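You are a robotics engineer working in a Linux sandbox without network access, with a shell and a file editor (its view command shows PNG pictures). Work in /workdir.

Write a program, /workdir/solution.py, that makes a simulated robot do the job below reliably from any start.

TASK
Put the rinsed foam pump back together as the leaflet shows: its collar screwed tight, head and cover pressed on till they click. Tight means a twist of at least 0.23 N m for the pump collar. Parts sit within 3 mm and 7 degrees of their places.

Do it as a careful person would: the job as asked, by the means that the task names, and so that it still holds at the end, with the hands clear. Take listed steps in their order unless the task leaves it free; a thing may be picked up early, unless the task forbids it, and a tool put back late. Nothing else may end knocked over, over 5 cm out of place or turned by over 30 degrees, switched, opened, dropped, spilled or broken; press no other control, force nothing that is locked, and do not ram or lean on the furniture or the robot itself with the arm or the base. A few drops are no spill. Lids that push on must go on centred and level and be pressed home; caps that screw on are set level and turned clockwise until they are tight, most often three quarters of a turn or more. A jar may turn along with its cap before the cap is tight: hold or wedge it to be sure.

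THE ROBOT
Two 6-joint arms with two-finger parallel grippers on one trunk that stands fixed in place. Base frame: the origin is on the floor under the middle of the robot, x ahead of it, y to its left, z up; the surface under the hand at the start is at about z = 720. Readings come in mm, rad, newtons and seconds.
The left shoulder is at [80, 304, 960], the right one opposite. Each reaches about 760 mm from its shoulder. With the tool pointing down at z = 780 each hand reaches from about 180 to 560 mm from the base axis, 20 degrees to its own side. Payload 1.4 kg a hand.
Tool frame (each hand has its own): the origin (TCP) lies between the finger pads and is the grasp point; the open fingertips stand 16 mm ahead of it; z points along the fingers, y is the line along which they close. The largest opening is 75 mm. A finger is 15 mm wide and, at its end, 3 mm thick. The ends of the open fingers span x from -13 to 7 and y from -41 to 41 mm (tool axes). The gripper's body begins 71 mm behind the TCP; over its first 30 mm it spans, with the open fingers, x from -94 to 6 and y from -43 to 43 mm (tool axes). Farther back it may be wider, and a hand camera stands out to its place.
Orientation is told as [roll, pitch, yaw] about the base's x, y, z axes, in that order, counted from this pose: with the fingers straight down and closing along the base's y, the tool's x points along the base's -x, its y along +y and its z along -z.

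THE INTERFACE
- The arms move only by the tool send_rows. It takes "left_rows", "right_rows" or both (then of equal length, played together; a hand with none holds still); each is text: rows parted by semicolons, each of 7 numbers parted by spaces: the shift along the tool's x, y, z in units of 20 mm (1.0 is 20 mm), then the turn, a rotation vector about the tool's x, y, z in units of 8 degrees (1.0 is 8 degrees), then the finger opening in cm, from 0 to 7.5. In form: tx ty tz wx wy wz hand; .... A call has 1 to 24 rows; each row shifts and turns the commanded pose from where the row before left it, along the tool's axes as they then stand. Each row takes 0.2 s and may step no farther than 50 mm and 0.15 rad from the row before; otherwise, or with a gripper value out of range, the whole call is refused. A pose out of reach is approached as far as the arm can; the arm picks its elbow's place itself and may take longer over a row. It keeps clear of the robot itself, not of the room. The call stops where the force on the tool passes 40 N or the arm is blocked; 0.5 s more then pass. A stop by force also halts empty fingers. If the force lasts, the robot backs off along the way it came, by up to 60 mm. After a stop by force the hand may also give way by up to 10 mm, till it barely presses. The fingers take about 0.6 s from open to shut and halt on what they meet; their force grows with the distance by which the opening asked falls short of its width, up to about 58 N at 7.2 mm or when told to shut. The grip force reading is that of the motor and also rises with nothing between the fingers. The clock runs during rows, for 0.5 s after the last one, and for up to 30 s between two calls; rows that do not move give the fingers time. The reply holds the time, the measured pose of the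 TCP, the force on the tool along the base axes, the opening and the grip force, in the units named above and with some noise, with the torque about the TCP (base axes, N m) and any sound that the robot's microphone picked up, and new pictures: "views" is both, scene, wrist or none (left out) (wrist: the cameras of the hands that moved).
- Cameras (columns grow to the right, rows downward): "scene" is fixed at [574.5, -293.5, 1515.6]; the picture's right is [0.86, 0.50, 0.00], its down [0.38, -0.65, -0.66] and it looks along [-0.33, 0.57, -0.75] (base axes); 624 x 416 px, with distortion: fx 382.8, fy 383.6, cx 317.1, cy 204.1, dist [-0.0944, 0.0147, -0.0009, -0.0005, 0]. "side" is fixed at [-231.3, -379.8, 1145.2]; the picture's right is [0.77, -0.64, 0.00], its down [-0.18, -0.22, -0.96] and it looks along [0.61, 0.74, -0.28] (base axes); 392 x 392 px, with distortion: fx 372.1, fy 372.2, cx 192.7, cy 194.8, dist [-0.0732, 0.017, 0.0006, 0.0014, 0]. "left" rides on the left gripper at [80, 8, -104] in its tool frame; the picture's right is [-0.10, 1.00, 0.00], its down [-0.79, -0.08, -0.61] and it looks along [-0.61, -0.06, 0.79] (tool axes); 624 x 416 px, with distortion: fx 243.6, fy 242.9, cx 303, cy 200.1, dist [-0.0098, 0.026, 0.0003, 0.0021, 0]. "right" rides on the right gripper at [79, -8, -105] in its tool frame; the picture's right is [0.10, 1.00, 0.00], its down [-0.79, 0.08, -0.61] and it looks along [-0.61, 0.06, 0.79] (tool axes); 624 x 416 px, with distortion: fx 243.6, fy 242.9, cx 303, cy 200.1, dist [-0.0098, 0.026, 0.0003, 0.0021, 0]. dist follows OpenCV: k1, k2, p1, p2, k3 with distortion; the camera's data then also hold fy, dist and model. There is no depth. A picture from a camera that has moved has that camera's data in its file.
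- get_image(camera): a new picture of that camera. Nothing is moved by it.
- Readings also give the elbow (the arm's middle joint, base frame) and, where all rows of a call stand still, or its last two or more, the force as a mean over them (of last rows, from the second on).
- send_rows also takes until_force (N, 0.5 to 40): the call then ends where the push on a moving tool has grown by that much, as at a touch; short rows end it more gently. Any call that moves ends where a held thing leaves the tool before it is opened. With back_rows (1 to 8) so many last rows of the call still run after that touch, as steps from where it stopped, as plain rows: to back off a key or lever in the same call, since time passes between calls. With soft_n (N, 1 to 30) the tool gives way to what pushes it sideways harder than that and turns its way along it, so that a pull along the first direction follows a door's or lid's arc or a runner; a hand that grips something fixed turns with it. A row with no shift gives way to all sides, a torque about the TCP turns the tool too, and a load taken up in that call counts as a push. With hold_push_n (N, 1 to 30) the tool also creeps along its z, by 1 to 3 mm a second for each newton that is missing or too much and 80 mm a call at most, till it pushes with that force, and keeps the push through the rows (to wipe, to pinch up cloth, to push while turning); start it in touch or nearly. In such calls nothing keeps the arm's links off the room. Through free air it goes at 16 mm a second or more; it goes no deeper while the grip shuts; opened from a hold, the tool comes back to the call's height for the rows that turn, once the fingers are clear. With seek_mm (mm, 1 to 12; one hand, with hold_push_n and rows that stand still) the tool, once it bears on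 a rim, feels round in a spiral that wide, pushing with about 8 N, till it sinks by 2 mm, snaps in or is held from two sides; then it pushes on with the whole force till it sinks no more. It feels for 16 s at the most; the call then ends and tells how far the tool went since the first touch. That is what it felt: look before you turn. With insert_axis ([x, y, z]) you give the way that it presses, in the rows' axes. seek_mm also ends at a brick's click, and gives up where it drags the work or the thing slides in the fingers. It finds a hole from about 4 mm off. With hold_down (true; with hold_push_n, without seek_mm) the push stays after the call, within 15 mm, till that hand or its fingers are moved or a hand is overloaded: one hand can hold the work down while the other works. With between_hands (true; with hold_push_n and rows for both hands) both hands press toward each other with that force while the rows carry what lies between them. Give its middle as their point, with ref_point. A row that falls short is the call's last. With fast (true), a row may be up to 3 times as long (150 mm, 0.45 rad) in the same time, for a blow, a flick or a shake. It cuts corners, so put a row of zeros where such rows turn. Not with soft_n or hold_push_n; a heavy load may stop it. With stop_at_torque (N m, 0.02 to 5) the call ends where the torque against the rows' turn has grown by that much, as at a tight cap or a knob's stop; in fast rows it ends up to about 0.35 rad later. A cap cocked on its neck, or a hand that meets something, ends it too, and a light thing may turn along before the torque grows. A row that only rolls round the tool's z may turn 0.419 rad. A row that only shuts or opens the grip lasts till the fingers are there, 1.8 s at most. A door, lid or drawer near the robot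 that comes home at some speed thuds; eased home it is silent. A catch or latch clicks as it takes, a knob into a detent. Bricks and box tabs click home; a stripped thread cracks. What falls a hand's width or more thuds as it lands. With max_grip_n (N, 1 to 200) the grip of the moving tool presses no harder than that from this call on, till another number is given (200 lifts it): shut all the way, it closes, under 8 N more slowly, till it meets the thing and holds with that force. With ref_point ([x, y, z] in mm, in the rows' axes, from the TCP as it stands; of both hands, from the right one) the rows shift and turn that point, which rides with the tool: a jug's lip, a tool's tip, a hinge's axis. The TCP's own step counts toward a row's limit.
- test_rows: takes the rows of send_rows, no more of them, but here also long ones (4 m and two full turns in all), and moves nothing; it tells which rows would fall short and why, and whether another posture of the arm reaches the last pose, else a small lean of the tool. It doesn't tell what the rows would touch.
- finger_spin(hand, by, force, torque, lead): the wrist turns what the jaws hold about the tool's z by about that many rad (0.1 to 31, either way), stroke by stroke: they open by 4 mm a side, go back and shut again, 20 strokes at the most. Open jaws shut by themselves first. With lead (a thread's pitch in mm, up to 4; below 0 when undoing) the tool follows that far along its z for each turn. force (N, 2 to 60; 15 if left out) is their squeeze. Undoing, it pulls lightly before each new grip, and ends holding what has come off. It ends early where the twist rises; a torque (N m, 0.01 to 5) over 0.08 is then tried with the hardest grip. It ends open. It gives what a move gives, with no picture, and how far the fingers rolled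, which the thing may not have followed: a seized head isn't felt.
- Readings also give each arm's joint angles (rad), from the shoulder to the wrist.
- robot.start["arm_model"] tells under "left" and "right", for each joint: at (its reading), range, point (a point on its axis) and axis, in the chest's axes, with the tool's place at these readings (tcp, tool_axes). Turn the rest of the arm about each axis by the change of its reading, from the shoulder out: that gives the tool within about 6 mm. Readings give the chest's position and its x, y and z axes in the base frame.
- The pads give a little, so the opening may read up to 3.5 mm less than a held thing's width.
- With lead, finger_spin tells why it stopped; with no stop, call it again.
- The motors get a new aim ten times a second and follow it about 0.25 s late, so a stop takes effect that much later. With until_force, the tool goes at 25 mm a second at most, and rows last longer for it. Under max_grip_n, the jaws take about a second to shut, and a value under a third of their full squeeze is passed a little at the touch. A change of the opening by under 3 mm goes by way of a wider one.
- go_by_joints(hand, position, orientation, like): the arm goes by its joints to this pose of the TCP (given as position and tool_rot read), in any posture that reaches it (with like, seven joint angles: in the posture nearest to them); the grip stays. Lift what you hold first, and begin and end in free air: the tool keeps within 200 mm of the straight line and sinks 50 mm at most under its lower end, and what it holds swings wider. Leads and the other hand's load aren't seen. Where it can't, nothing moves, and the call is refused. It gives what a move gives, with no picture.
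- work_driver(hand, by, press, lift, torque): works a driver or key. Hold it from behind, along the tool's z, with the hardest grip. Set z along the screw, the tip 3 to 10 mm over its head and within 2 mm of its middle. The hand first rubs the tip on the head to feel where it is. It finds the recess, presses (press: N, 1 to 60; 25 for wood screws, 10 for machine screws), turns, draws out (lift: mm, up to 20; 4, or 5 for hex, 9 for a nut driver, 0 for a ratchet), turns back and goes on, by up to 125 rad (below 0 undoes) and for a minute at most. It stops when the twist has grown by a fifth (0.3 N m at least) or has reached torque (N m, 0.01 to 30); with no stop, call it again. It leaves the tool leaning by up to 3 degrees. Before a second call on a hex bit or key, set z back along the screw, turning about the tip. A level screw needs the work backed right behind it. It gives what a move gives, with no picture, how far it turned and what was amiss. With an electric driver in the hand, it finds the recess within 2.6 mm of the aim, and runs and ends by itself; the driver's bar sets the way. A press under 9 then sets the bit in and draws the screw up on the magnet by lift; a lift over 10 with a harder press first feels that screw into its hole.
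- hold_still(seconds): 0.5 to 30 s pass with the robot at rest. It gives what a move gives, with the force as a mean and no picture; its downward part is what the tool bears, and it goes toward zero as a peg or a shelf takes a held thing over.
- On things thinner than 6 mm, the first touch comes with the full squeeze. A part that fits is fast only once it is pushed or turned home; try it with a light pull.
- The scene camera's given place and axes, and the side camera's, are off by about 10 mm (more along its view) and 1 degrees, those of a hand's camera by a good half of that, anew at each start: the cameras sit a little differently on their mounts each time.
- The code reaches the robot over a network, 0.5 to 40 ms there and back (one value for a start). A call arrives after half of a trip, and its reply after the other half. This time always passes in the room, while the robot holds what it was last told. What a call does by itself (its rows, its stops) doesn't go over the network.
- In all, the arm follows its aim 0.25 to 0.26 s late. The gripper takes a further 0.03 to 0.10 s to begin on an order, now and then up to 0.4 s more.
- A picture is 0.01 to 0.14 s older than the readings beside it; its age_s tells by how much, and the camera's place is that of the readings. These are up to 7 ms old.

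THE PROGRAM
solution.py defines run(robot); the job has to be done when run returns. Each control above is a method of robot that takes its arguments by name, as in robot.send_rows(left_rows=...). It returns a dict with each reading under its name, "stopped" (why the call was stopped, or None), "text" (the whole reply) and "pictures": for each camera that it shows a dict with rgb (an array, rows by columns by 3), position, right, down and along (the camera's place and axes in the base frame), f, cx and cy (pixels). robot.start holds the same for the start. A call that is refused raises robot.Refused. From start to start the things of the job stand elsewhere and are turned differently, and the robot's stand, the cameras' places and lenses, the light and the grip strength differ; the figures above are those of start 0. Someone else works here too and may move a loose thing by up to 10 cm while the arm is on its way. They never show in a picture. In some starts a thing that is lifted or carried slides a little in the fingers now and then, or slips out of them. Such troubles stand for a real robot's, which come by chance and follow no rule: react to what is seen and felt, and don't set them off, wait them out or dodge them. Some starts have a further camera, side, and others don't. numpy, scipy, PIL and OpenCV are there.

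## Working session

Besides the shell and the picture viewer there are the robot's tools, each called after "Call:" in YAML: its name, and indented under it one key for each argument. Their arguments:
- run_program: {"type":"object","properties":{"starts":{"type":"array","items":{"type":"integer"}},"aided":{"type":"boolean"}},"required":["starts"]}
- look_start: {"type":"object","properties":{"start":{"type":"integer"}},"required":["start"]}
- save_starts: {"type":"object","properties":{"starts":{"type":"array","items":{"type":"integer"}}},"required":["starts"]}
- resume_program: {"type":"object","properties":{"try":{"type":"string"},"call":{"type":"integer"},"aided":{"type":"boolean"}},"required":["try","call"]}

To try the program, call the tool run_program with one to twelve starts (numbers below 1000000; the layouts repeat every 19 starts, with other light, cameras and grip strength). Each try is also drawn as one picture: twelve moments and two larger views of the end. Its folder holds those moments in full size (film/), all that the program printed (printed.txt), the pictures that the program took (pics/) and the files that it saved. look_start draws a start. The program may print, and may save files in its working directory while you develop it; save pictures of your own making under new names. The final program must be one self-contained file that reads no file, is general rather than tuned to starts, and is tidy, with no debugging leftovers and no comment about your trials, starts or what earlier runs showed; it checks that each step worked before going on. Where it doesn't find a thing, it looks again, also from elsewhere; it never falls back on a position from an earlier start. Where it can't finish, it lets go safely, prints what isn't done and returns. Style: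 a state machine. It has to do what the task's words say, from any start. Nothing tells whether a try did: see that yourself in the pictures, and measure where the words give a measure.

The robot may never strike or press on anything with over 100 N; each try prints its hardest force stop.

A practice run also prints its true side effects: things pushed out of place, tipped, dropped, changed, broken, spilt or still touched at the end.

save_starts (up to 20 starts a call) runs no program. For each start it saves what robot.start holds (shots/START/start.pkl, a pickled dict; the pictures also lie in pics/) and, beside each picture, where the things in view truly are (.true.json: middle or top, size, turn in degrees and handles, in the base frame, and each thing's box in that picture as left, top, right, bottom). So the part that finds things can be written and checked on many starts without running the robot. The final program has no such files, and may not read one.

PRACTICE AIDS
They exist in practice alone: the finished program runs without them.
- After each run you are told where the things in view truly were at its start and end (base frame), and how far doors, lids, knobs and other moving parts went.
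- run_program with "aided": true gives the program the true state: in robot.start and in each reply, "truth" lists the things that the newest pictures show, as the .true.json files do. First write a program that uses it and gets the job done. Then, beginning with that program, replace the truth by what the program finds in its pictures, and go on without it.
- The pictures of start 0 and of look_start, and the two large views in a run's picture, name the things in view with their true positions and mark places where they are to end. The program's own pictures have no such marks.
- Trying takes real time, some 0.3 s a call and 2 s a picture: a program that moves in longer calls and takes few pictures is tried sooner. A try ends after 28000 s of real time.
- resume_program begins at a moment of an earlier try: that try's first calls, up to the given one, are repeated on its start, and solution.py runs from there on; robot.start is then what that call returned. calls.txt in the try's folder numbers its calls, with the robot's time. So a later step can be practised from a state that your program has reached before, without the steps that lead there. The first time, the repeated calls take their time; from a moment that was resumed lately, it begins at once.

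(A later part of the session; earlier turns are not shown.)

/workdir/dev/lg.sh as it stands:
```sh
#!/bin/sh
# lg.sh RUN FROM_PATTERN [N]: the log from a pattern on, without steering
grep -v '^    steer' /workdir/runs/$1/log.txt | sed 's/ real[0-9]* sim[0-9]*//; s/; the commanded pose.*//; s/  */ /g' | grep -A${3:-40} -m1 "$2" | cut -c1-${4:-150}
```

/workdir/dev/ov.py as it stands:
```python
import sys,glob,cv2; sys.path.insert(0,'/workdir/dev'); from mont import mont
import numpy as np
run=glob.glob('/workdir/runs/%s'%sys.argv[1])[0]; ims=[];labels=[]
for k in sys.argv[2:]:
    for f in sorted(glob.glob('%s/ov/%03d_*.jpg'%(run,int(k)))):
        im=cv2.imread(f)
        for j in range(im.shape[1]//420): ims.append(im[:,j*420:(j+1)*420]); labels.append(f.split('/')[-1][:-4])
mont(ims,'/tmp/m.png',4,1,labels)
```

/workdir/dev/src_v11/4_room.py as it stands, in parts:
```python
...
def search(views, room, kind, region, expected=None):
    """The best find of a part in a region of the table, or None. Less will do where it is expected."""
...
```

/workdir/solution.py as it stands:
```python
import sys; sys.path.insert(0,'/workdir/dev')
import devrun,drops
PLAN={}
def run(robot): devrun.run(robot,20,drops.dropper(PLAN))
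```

```bash
cd /workdir; cp dev/final_053.py solution.py; sh dev/lg.sh 055_start219 SURVEY 175 170
```

```text
SURVEY bottle call0
FETCH bottle call36
 grip l pinch75 play22 aside0 skew0.0 lean0.90 m0.6 goal [280. 10. 779.] [0. 0. 1.]
 001_pick_bottle l d[-2.2 5.1 -0.4] s0.56 tilt0 T[-7.7 0.1 -2.2] 0
 002_pick_bottle l d[-0.9 -2.4 0.7] s0.69 tilt0 T[-8.6 -2.3 -1.6] 0
 gap 57.5 58.0
PUT_DOWN bottle call51
 003_seen_bottle l d[-0.6 2.5 3.9] s0.45 tilt0 T[-6.6 0.5 3.9] 0
 005 study(2) [460.4 209.9 732.3] s0.67 tilt80 T[-3.6 -1.1 0.3] 80
FETCH barrel call71
 grip l pinch110 play22 aside0 skew0.0 lean1.20 m1.0 
 006_pick_barrel l d[-1.8 1.2 1.4] s0.69 tilt80 T[-5.3 0. 1.7] 80
 007_pick_barrel l d[-0.5 -1.4 -0.1] s0.68 tilt79 T[-5.9 -1.3 1.5] 80
 008_pick_barrel l d[0.9 0.8 1.6] s0.61 tilt80 T[-5. -0.6 3.1] 80
 gap 37.3 38.0
INSERT barrel call86
 009_cmp_barrel m0.8/0.8/0.7/0.7 foot133.5 d[ 4. -6.8] tilt1.7 lift-7.5 bot0.72 bar0.93 T foot133 d[ 4. -7.] tilt2
 010_cmp_barrel m0.7/0.8/0.7/0.8 foot132.5 d[0.8 0. ] tilt0.7 lift-7.3 bot0.70 bar0.95 T foot132 d[1. 0.] tilt1
 011_cmp_barrel m0.5/0.6/0.5/0.6 foot40.5 d[0.8 1.3] tilt0.4 lift-3.2 bot0.56 bar0.61 T foot41 d[0. 2.] tilt0
CHECK barrel call115
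 012_cmp_barrel m0.7/0.8/0.6/0.8 CHECK -0.5 tilt0.1 bot0.71 bar0.94 T 0.0 tilt0
 014 study(2) [250.6 306.3 724.9] s0.55 tilt90 T[-3.4 1.3 -2.1] 99
FETCH spring call125
setback: the spring cannot be gripped where it seems to be
RECOVER spring call125
 015 hunt spring at [250. 300.] None T [254. 305. 727.]
 016 hunt spring at [230. 240.] [348.8 331.5 742.9] s0.63 tilt0 T[94.8 26.5 15.9] 99 T [254. 305. 727.]
 018 study(2) None
 019 hunt spring at [210. 400.] [256.6 304.5 743. ] s0.61 tilt0 T[ 2.6 -0.5 16. ] 99 T [254. 305. 727.]
 021 study(2) [250.5 304.7 725.2] s0.59 tilt87 T[-3.5 -0.3 -1.8] 99
 023 study(2) [250.7 303.1 725. ] s0.59 tilt91 T[-3.3 -1.9 -2. ] 99
FETCH spring call161
setback: the spring cannot be gripped where it seems to be
RECOVER spring call161
 024 hunt spring at [250. 300.] None T [254. 305. 727.]
 025 hunt spring at [230. 240.] None T [254. 305. 727.]
 026 hunt spring at [210. 400.] [251.8 305.2 738. ] s0.57 tilt0 T[-2.2 0.2 11. ] 99 T [254. 305. 727.]
 028 study(2) [252.9 303.6 728. ] s0.63 tilt90 T[-1.1 -1.4 1. ] 99
 030 study(2) [250.2 303.3 726.1] s0.58 tilt87 T[-3.8 -1.7 -0.9] 99
FETCH spring call188
setback: the spring cannot be gripped where it seems to be
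RECOVER spring call188
 031 hunt spring at [250. 300.] None T [254. 305. 727.]
 032 hunt spring at [230. 240.] [348.9 332.3 742.9] s0.62 tilt0 T[94.9 27.3 15.9] 99 T [254. 305. 727.]
 034 study(2) None
 035 hunt spring at [210. 400.] [255.5 305. 743. ] s0.63 tilt0 T[ 1.5 0. 16. ] 99 T [254. 305. 727.]
 037 study(2) [249.8 304.5 725.6] s0.61 tilt87 T[-4.2 -0.5 -1.4] 99
 039 study(2) [250.9 302.5 726. ] s0.56 tilt90 T[-3.1 -2.5 -1. ] 99
FETCH spring call223
setback: the spring cannot be gripped where it seems to be
RECOVER spring call223
 040 hunt spring at [250. 300.] None T [254. 305. 727.]
 041 hunt spring at [230. 240.] [348.6 332.8 743. ] s0.64 tilt0 T[94.6 27.8 16. ] 99 T [254. 305. 727.]
 043 study(2) None
 044 hunt spring at [210. 400.] [257.7 305.1 738. ] s0.63 tilt0 T[ 3.7 0.1 11. ] 99 T [254. 305. 727.]
 046 study(2) [253.8 306.6 724. ] s0.50 tilt83 T[-0.2 1.6 -3. ] 99
 048 study(2) [250.3 302.9 726.3] s0.55 tilt88 T[-3.7 -2.1 -0.7] 99
FETCH spring call258
setback: the spring cannot be gripped where it seems to be
RECOVER spring call258
 049 hunt spring at [250. 300.] None T [254. 305. 727.]
 050 hunt spring at [230. 240.] [264.5 287.3 743. ] s0.49 tilt0 T[ 10.5 -17.7 16. ] 99 T [254. 305. 727.]
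 052 study(2) None
 053 hunt spring at [270. 360.] [254.5 305.8 724.2] s0.63 tilt90 T[ 0.5 0.8 -2.8] 99 T [254. 305. 727.]
 055 study(2) [252.4 302.6 727. ] s0.56 tilt89 T[-1.6 -2.4 0. ] 99
 057 study(2) [249.2 303.6 727.1] s0.49 tilt91 T[-4.8 -1.4 0.1] 99
FETCH spring call295
 grip l pinch32 play22 aside0 skew-0.3 lean1.88 m-1.4 goal [340. 230. 724.9] [-0.5 0.9 0. ]
 058_pick_spring l d[3.4 0.2 0.7] s0.65 tilt89 T[-1.4 -1.2 0.8] 99
 059_pick_spring l d[ 0.4 -0.5 1.8] s0.67 tilt89 T[-1. -1.7 2.6] 99
 gap 8.0 10.0
PUT_DOWN spring call309
 060_seen_spring l d[ 0.8 -1.7 2.2] s0.69 tilt90 T[-2.2 -1.7 2.1] 90
 062 study(2) [339.7 229.5 726.8] s0.72 tilt90 T[-3.3 -0.5 1.8] 90
FETCH spring call327
 grip l pinch32 play22 aside0 skew0.0 lean1.20 m2.0 
 063_pick_spring l d[-1.7 -0.6 2.1] s0.70 tilt90 T[-5. -1.1 3.8] 90
 064_pick_spring l d[ 1.6 1.7 -0.2] s0.66 tilt90 T[-3.4 0.6 3.7] 90
 gap 8.7 10.0
INSERT spring call340
 065_cmp_spring m0.4/0.5/1.2/0.8 foot138.9 d[2.3 3.6] tilt1.0 lift-2.2 bot0.49 bar0.93 spr0.57 T foot139 d[1. 4.] tilt1
 066_cmp_spring m0.4/0.4/1.1/0.8 foot130.4 d[ 0.6 -0.6] tilt1.6 lift-1.7 bot0.53 bar0.92 spr0.54 T foot131 d[-1. 0.] tilt1
CHECK spring call363
 067_seen_barrel l d[-4.9 1.9 -0. ] s1.75 tilt0 T[-3.9 -3.9 -0. ] 0
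 bore 60.75 447.25
 067_peer_spring PEER [-0.9 -0.4 0. ] T[-3.9 -4.9 0. ] 0
FETCH pin call367
 grip l pinch42 play22 aside0 skew0.0 lean0.00 m2.0 
 068_pick_pin l d[ 0.2 0.1 -0. ] s0.74 tilt0 T[-2.9 -0.6 -0. ] 0
 069_pick_pin l d[ 0.2 -0. 0.1] s0.52 tilt0 T[-2.6 -0.6 0.1] 0
 gap 5.0 5.2
INSERT pin call381
 070_cmp_pin m1.8/0.7/1.5/0.6 foot150.3 d[ 1.8 -1.1] tilt0.3 lift-0.1 bot0.80 bar0.86 pin0.95 T foot150 d[ 2. -1.] tilt1
 071_cmp_pin m1.8/0.6/1.4/0.7 foot132.0 d[0.4 1.5] tilt0.4 lift-0.3 bot0.79 bar0.86 pin0.92 T foot131 d[0. 1.] tilt0
CHECK pin call406
 072_seen_barrel l d[0. 0. 0.] s1.70 tilt0 T[-4.1 -3. 0. ] 0
 bore 62.25 447.25
 072_peer_pin PEER [-1.1 0.4 0. ] T[-3.1 -4. 0. ] 0
FETCH piston call410
 grip l pinch38 play22 aside0 skew0.0 lean0.00 m2.0 
 073_pick_piston l d[-1.6 1.9 -0.5] s0.70 tilt0 T[-3.8 1.3 0.1] 0
 074_pick_piston l d[ 0.3 -0.2 -0.3] s0.67 tilt0 T[-3.5 1.1 -0.2] 0
 gap 12.3 12.4
INSERT piston call426
 075_cmp_piston m1.7/0.7/1.4/0.7 foot151.2 d[-3.9 -1.3] tilt3.2 lift0.3 bot0.78 bar0.81 pis0.81 T foot150 d[-4. -1.] tilt2
 076_cmp_piston m1.7/0.7/1.3/0.7 foot129.3 d[0.3 1.1] tilt0.6 lift0.1 bot0.79 bar0.75 pis0.82 T foot129 d[0. 2.] tilt3
CHECK piston call451
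 077_cmp_piston m1.7/0.6/1.3/0.7 CHECK -0.4 tilt0.2 bot0.81 bar0.79 pis0.77 T -0.1 tilt0
FETCH collar call452
 grip l pinch9 play22 aside0 skew0.0 lean0.00 m1.9 
 078_pick_collar l d[-0.1 1.3 -0.7] s0.67 tilt0 T[-4.2 -1.6 -0.6] 0
 079_pick_collar l d[ 0.6 -0.3 -1.2] s0.63 tilt0 T[-3.6 -1.8 -1.8] 0
 gap 49.4 50.8
INSERT collar call468
 080_cmp_collar m1.7/0.7/2.1/0.6 foot179.4 d[-3.6 0.6] tilt1.4 lift2.9 bot0.82 bar0.88 pis0.57 col0.86 T foot180 d[-3. 0.] tilt2
 081_cmp_collar m1.3/0.7/1.9/0.7 foot150.3 d[0.9 0.3] tilt0.1 lift2.5 bot0.78 bar0.83 pis0.86 col0.85 T foot152 d[2. 0.] tilt1
 caught
 082_cmp_collar m1.4/0.7/1.2/0.8 foot152.1 d[-1.1 1.3] tilt0.7 lift1.9 bot0.80 bar0.64 pis0.33 col0.84 T foot154 d[-4. -1.] tilt2
 caught
 083_cmp_collar m1.1/0.7/1.1/0.8 foot152.5 d[1.9 0.5] tilt0.5 lift2.5 bot0.74 bar0.58 pis0.09 col0.89 T foot154 d[-4. -2.] tilt1
 caught
 084_cmp_collar m1.1/0.7/1.1/0.8 foot151.1 d[ 1.9 -1.4] tilt0.1 lift1.8 bot0.80 bar0.64 pis0.04 col0.84 T foot153 d[-4. -3.] tilt1
 caught
 085_cmp_collar m1.4/0.6/1.1/0.4 foot150.1 d[-0.1 0.8] tilt2.9 lift0.1 bot0.80 bar0.70 pis0.09 col0.37 T foot154 d[-10. -1.] tilt20
 caught
 086_cmp_collar m1.5/0.5/1.1/0.4 foot153.1 d[ 0.7 -0.2] tilt0.8 lift-0.4 bot0.82 bar0.72 pis0.08 col0.38 T foot156 d[-11. -1.] tilt19
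 caught
setback: the collar does not go in
RECOVER collar call566
INSERT collar call567
 087_cmp_collar m1.9/0.5/1.1/0.4 foot172.8 d[-0.5 -0.1] tilt0.6 lift0.6 bot0.81 bar0.83 pis0.20 col0.34 T foot175 d[-13. -1.] tilt20
setback: the piston is no longer seated
RECOVER piston call571
SET_ASIDE piston call571
PUT_DOWN piston call571
 088_seen_collar l d[-0.8 1.2 -0.9] s0.70 tilt0 T[-3.8 -2.8 -0.8] 0
CHECK piston call583
 091_cmp_piston m1.3/0.4/1.4/0.5 CHECK 10.5 tilt30.3 bot0.78 bar0.90 pis0.83 T 6.9 tilt28
setback: the piston is not seated
RECOVER piston call592
FETCH piston call594
 grip l pinch38 play22 aside0 skew0.0 lean0.30 m1.7 
 092_pick_piston l d[1. 0.8 0.3] s0.62 tilt30 T[-3.6 -2.8 0.7] 28
 093_pick_piston l d[ 0.9 -0.8 -0.1] s0.22 tilt30 T[-2.8 -3.6 0.6] 28
setback: the piston is not where it was
RECOVER piston call604
CHECK piston call606
 095_cmp_piston m1.6/0.5/1.3/0.7 CHECK 9.1 tilt27.6 bot0.78 bar0.86 pis0.86 T 6.9 tilt28
setback: the piston is not seated
RECOVER piston call610
FETCH piston call610
 grip l pinch38 play22 aside0 skew0.0 lean0.15 m1.7 
 096_pick_piston l d[-1.3 0.2 0.4] s0.62 tilt28 T[-5.7 -3.3 -0. ] 28
 097_pick_piston l d[-0.5 1.1 0.8] s0.16 tilt27 T[-6.1 -2.2 0.7] 28
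setback: the piston is not where it was
RECOVER piston call619
CHECK piston call621
 099_cmp_piston m1.4/0.4/0.9/0.7 CHECK 9.5 tilt28.5 bot0.73 bar0.89 pis0.75 T 6.9 tilt28
setback: the piston is not seated
RECOVER piston call625
FETCH piston call625
 grip l pinch38 play22 aside0 skew0.0 lean0.30 m1.7 
 100_pick_piston l d[0. 0. 0.] s0.00 tilt28 T[-4.4 -5.2 -0.2] 28
setback: the piston is not where it was
RECOVER piston call629
CHECK piston call629
 102_cmp_piston m1.6/0.4/1.3/0.7 CHECK 9.0 tilt27.5 bot0.78 bar0.88 pis0.78 T 6.9 tilt28
setback: the piston is not seated
RECOVER piston call633
FETCH piston call633
 grip l pinch38 play22 aside0 skew0.0 lean0.30 m1.7 
 103_pick_piston l d[0. 0. 0.] s0.00 tilt28 T[-3.6 -2.3 -0.6] 28
setback: the piston is not where it was
RECOVER piston call637
CHECK piston call637
 105_cmp_piston m1.7/0.4/1.3/0.7 CHECK 8.4 tilt28.8 bot0.80 bar0.91 pis0.71 T 6.9 tilt28
```

```bash
cd /workdir; grep -A22 -m1 "^INSERT collar" runs/055_start219/log.txt | cut -c1-330; cd dev; python3 ov.py 055_start219 81 82 83 91 92 93 97 100
```

```text
INSERT collar call468 real1281 sim926
  080_cmp_collar m1.7/0.7/2.1/0.6 foot179.4 d[-3.6  0.6] tilt1.4 lift2.9 bot0.82 bar0.88 pis0.57 col0.86 T foot180 d[-3.  0.] tilt2
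  081_cmp_collar m1.3/0.7/1.9/0.7 foot150.3 d[0.9 0.3] tilt0.1 lift2.5 bot0.78 bar0.83 pis0.86 col0.85 T foot152 d[2. 0.] tilt1
    steer 0.1/6.2/0 0.4/6.1/1 0.9/5.3/0 1.1/2.3/0 0.5/1.2/0 0.9/1.1/-1 0.5/0.4/-0 0.5/0.6/-0 0.5/0.5/0 0.3/0.7/-1 0.2/-0.5/0 0.2/-0.8/1 0.6/-1.6/1 4.0/11.3/4 7.7/11.1/6
  caught
  082_cmp_collar m1.4/0.7/1.2/0.8 foot152.1 d[-1.1  1.3] tilt0.7 lift1.9 bot0.80 bar0.64 pis0.33 col0.84 T foot154 d[-4. -1.] tilt2
    steer 0.5/5.6/5 0.8/4.7/3 0.5/4.6/5 1.2/4.1/5 0.9/3.7/6
  caught
  083_cmp_collar m1.1/0.7/1.1/0.8 foot152.5 d[1.9 0.5] tilt0.5 lift2.5 bot0.74 bar0.58 pis0.09 col0.89 T foot154 d[-4. -2.] tilt1
    steer 1.0/7.4/1 0.6/6.8/2 0.4/6.6/3 0.6/6.3/4 1.0/5.6/5 1.0/5.5/5
  caught
  084_cmp_collar m1.1/0.7/1.1/0.8 foot151.1 d[ 1.9 -1.4] tilt0.1 lift1.8 bot0.80 bar0.64 pis0.04 col0.84 T foot153 d[-4. -3.] tilt1
    steer 4.7/7.0/11
  caught
  085_cmp_collar m1.4/0.6/1.1/0.4 foot150.1 d[-0.1  0.8] tilt2.9 lift0.1 bot0.80 bar0.70 pis0.09 col0.37 T foot154 d[-10.  -1.] tilt20
    steer 1.3/8.2/6 1.7/8.0/7 2.0/6.9/7 2.2/6.5/6 2.3/6.1/8 2.5/5.5/9 2.6/4.8/10
  caught
  086_cmp_collar m1.5/0.5/1.1/0.4 foot153.1 d[ 0.7 -0.2] tilt0.8 lift-0.4 bot0.82 bar0.72 pis0.08 col0.38 T foot156 d[-11.  -1.] tilt19
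    steer 2.7/8.7/5 2.7/8.4/7 2.7/7.9/7 2.5/7.7/7 1.5/6.3/8 2.2/5.5/8 2.5/4.6/8 3.1/4.3/9 2.6/3.7/7 13.1/2.3/10
  caught
setback: the collar does not go in
RECOVER collar call566 real1549 sim1032
INSERT collar call567 real1556 sim1034
```

View /tmp/m.png

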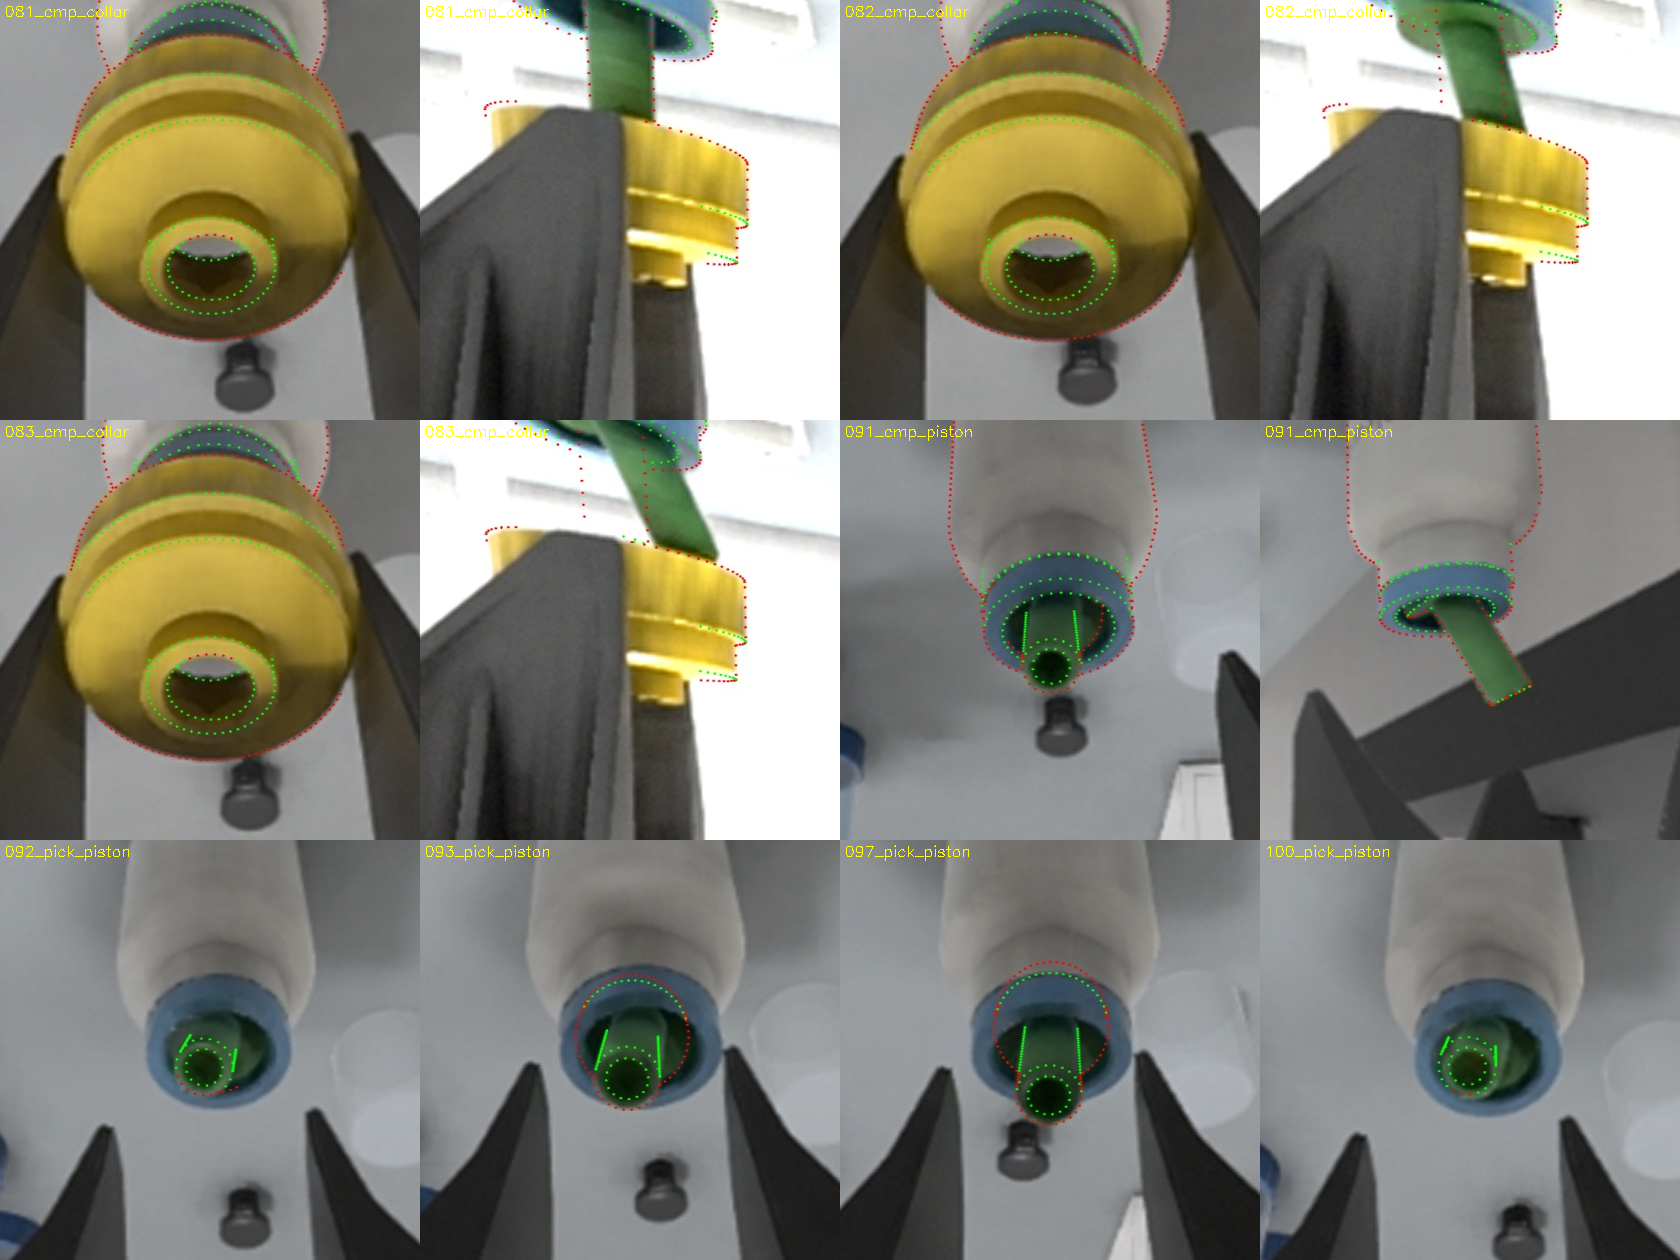

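```bash
cd /workdir/dev; cat t_top.py t_caught.py; grep -h "_cmp_.* foot" ../runs/05[125]_start*/log.txt ../runs/04[3-9]_start*/log.txt | python3 -c "
import sys,re,collections,numpy as np
R={'barrel':'bot','spring':'bar','pin':'bar','piston':'bar','collar':'pis','mesh':'pis','head':'mes','cover':'col'}
H={'barrel':125,'spring':136,'pin':137,'piston':137,'collar':162,'mesh':158,'head':168,'cover':177}
D=collections.defaultdict(list)
for l in sys.stdin:
    k=re.search(r'cmp_(\w+)',l)[1]; f=float(re.search(r' foot([\d.]+)',l)[1]); s=float(re.search(R[k]+r'([\d.]+)',l)[1])
    D[k,f>H[k]].append(s)
for k in sorted(D): print(k,len(D[k]),sorted(D[k])[:12],np.median(D[k]))
"
```

```text
from t_plan import *
def setup(s):
    S=pickle.load(open(f'surveys/{s}.pkl','rb')); E,P=pickle.load(open(f'surveys/cal{s}.pk','rb')); blocks,parts=pickle.load(open(f'surveys/map{s}.pk','rb'))
    rb=Fake(S[0]); rb.w={}; job=Job(rb); room=job.room; room.blocks=blocks
    for a,e in zip(job.arms,E): a.error=e
    room.parts={k:Body(k,*parts[k.name]) for k in SEAT}
    if s==14: _,_,_,T=survey(s); room.parts[SPRING]=Body(SPRING,T['spring'][0]['c'],UP)
    return job
def top(room,label):
    g=grid(np.arange(700,100,-2.),np.arange(600,-250,-2.)); im=np.zeros((len(g),3),np.uint8)+40
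    for z,c in ((723,(90,90,90)),(732,(150,150,150)),(750,(120,200,120)),(790,(80,160,255)),(845,(80,80,255))):
        im[room.distance(np.c_[g,np.full(len(g),z)],('table',))<1.5]=c
    im=im.reshape(300,-1,3).copy()
    for k,b in room.parts.items(): cv2.putText(im,k.name[:3],(int((600-b.middle[1])/2)+4,int((700-b.middle[0])/2)),0,0.35,(255,255,255))
    cv2.putText(im,str(label),(4,16),0,0.6,(0,255,255)); return im
if __name__=='__main__':
    from mont import mont
    mont([top(setup(s).room,s) for s in map(int,sys.argv[1:])],'/tmp/top.png',4)
import glob,sys,collections,re
C=collections.defaultdict(list)
for f in sorted(sum((glob.glob('/workdir/runs/%s_*/log.txt'%r) for r in sys.argv[1:]),[])):
    n=collections.Counter(); cur=None
    for l in open(f):
        if l.startswith('INSERT'): cur=l.split()[1]; n[cur]+=0
        if l.startswith('  caught'): n[cur]+=1
    for k,v in n.items(): C[k].append(v)
for k,v in C.items(): print(k,''.join(str(min(x,9)) if x else '.' for x in v))
('barrel', False) 58 [0.54, 0.55, 0.56, 0.56, 0.58, 0.61, 0.62, 0.63, 0.63, 0.63, 0.64, 0.64] 0.72
('barrel', True) 106 [0.39, 0.43, 0.45, 0.46, 0.49, 0.49, 0.5, 0.51, 0.51, 0.52, 0.52, 0.53] 0.64
('collar', False) 103 [0.0, 0.0, 0.0, 0.04, 0.04, 0.05, 0.05, 0.05, 0.05, 0.07, 0.08, 0.09] 0.8
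('collar', True) 59 [0.12, 0.12, 0.2, 0.51, 0.54, 0.55, 0.56, 0.57, 0.57, 0.58, 0.59, 0.59] 0.68
('cover', False) 88 [0.39, 0.49, 0.52, 0.54, 0.55, 0.55, 0.56, 0.58, 0.58, 0.58, 0.6, 0.6] 0.685
('cover', True) 44 [0.53, 0.62, 0.68, 0.69, 0.75, 0.76, 0.77, 0.77, 0.78, 0.78, 0.79, 0.79] 0.845
('head', False) 48 [0.43, 0.5, 0.52, 0.53, 0.53, 0.55, 0.55, 0.57, 0.57, 0.58, 0.59, 0.59] 0.64
('head', True) 46 [0.51, 0.58, 0.59, 0.6, 0.62, 0.62, 0.63, 0.63, 0.63, 0.63, 0.64, 0.64] 0.71
('mesh', False) 47 [0.55, 0.62, 0.68, 0.69, 0.71, 0.73, 0.74, 0.74, 0.74, 0.75, 0.77, 0.77] 0.81
('mesh', True) 47 [0.68, 0.72, 0.74, 0.75, 0.77, 0.78, 0.78, 0.79, 0.79, 0.8, 0.8, 0.8] 0.84
('pin', False) 53 [0.79, 0.83, 0.84, 0.84, 0.84, 0.84, 0.85, 0.85, 0.85, 0.85, 0.86, 0.86] 0.88
('pin', True) 52 [0.8, 0.86, 0.86, 0.86, 0.86, 0.87, 0.87, 0.87, 0.87, 0.87, 0.88, 0.88] 0.895
('piston', False) 54 [0.71, 0.74, 0.75, 0.75, 0.75, 0.76, 0.77, 0.77, 0.77, 0.78, 0.79, 0.79] 0.845
('piston', True) 55 [0.78, 0.8, 0.8, 0.81, 0.83, 0.83, 0.83, 0.84, 0.85, 0.85, 0.85, 0.86] 0.89
('spring', False) 52 [0.76, 0.78, 0.8, 0.82, 0.82, 0.82, 0.82, 0.82, 0.83, 0.83, 0.83, 0.83] 0.855
('spring', True) 52 [0.81, 0.84, 0.84, 0.85, 0.85, 0.85, 0.85, 0.86, 0.86, 0.86, 0.87, 0.87] 0.89
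```

```bash
cd /workdir; ls; cmp solution.py dev/final_053.py && echo same; wc -l dev/src/*; diff -r dev/src dev/src_v11 && echo src_same
```

```text
dev
pics
runs
shots
solution.py
start0
same
   205 dev/src/1_geometry.py
   184 dev/src/2_parts.py
   404 dev/src/3_vision.py
   325 dev/src/4_room.py
   257 dev/src/5_arm.py
   338 dev/src/6_plans.py
   830 dev/src/7_job.py
  2543 total
src_same
```

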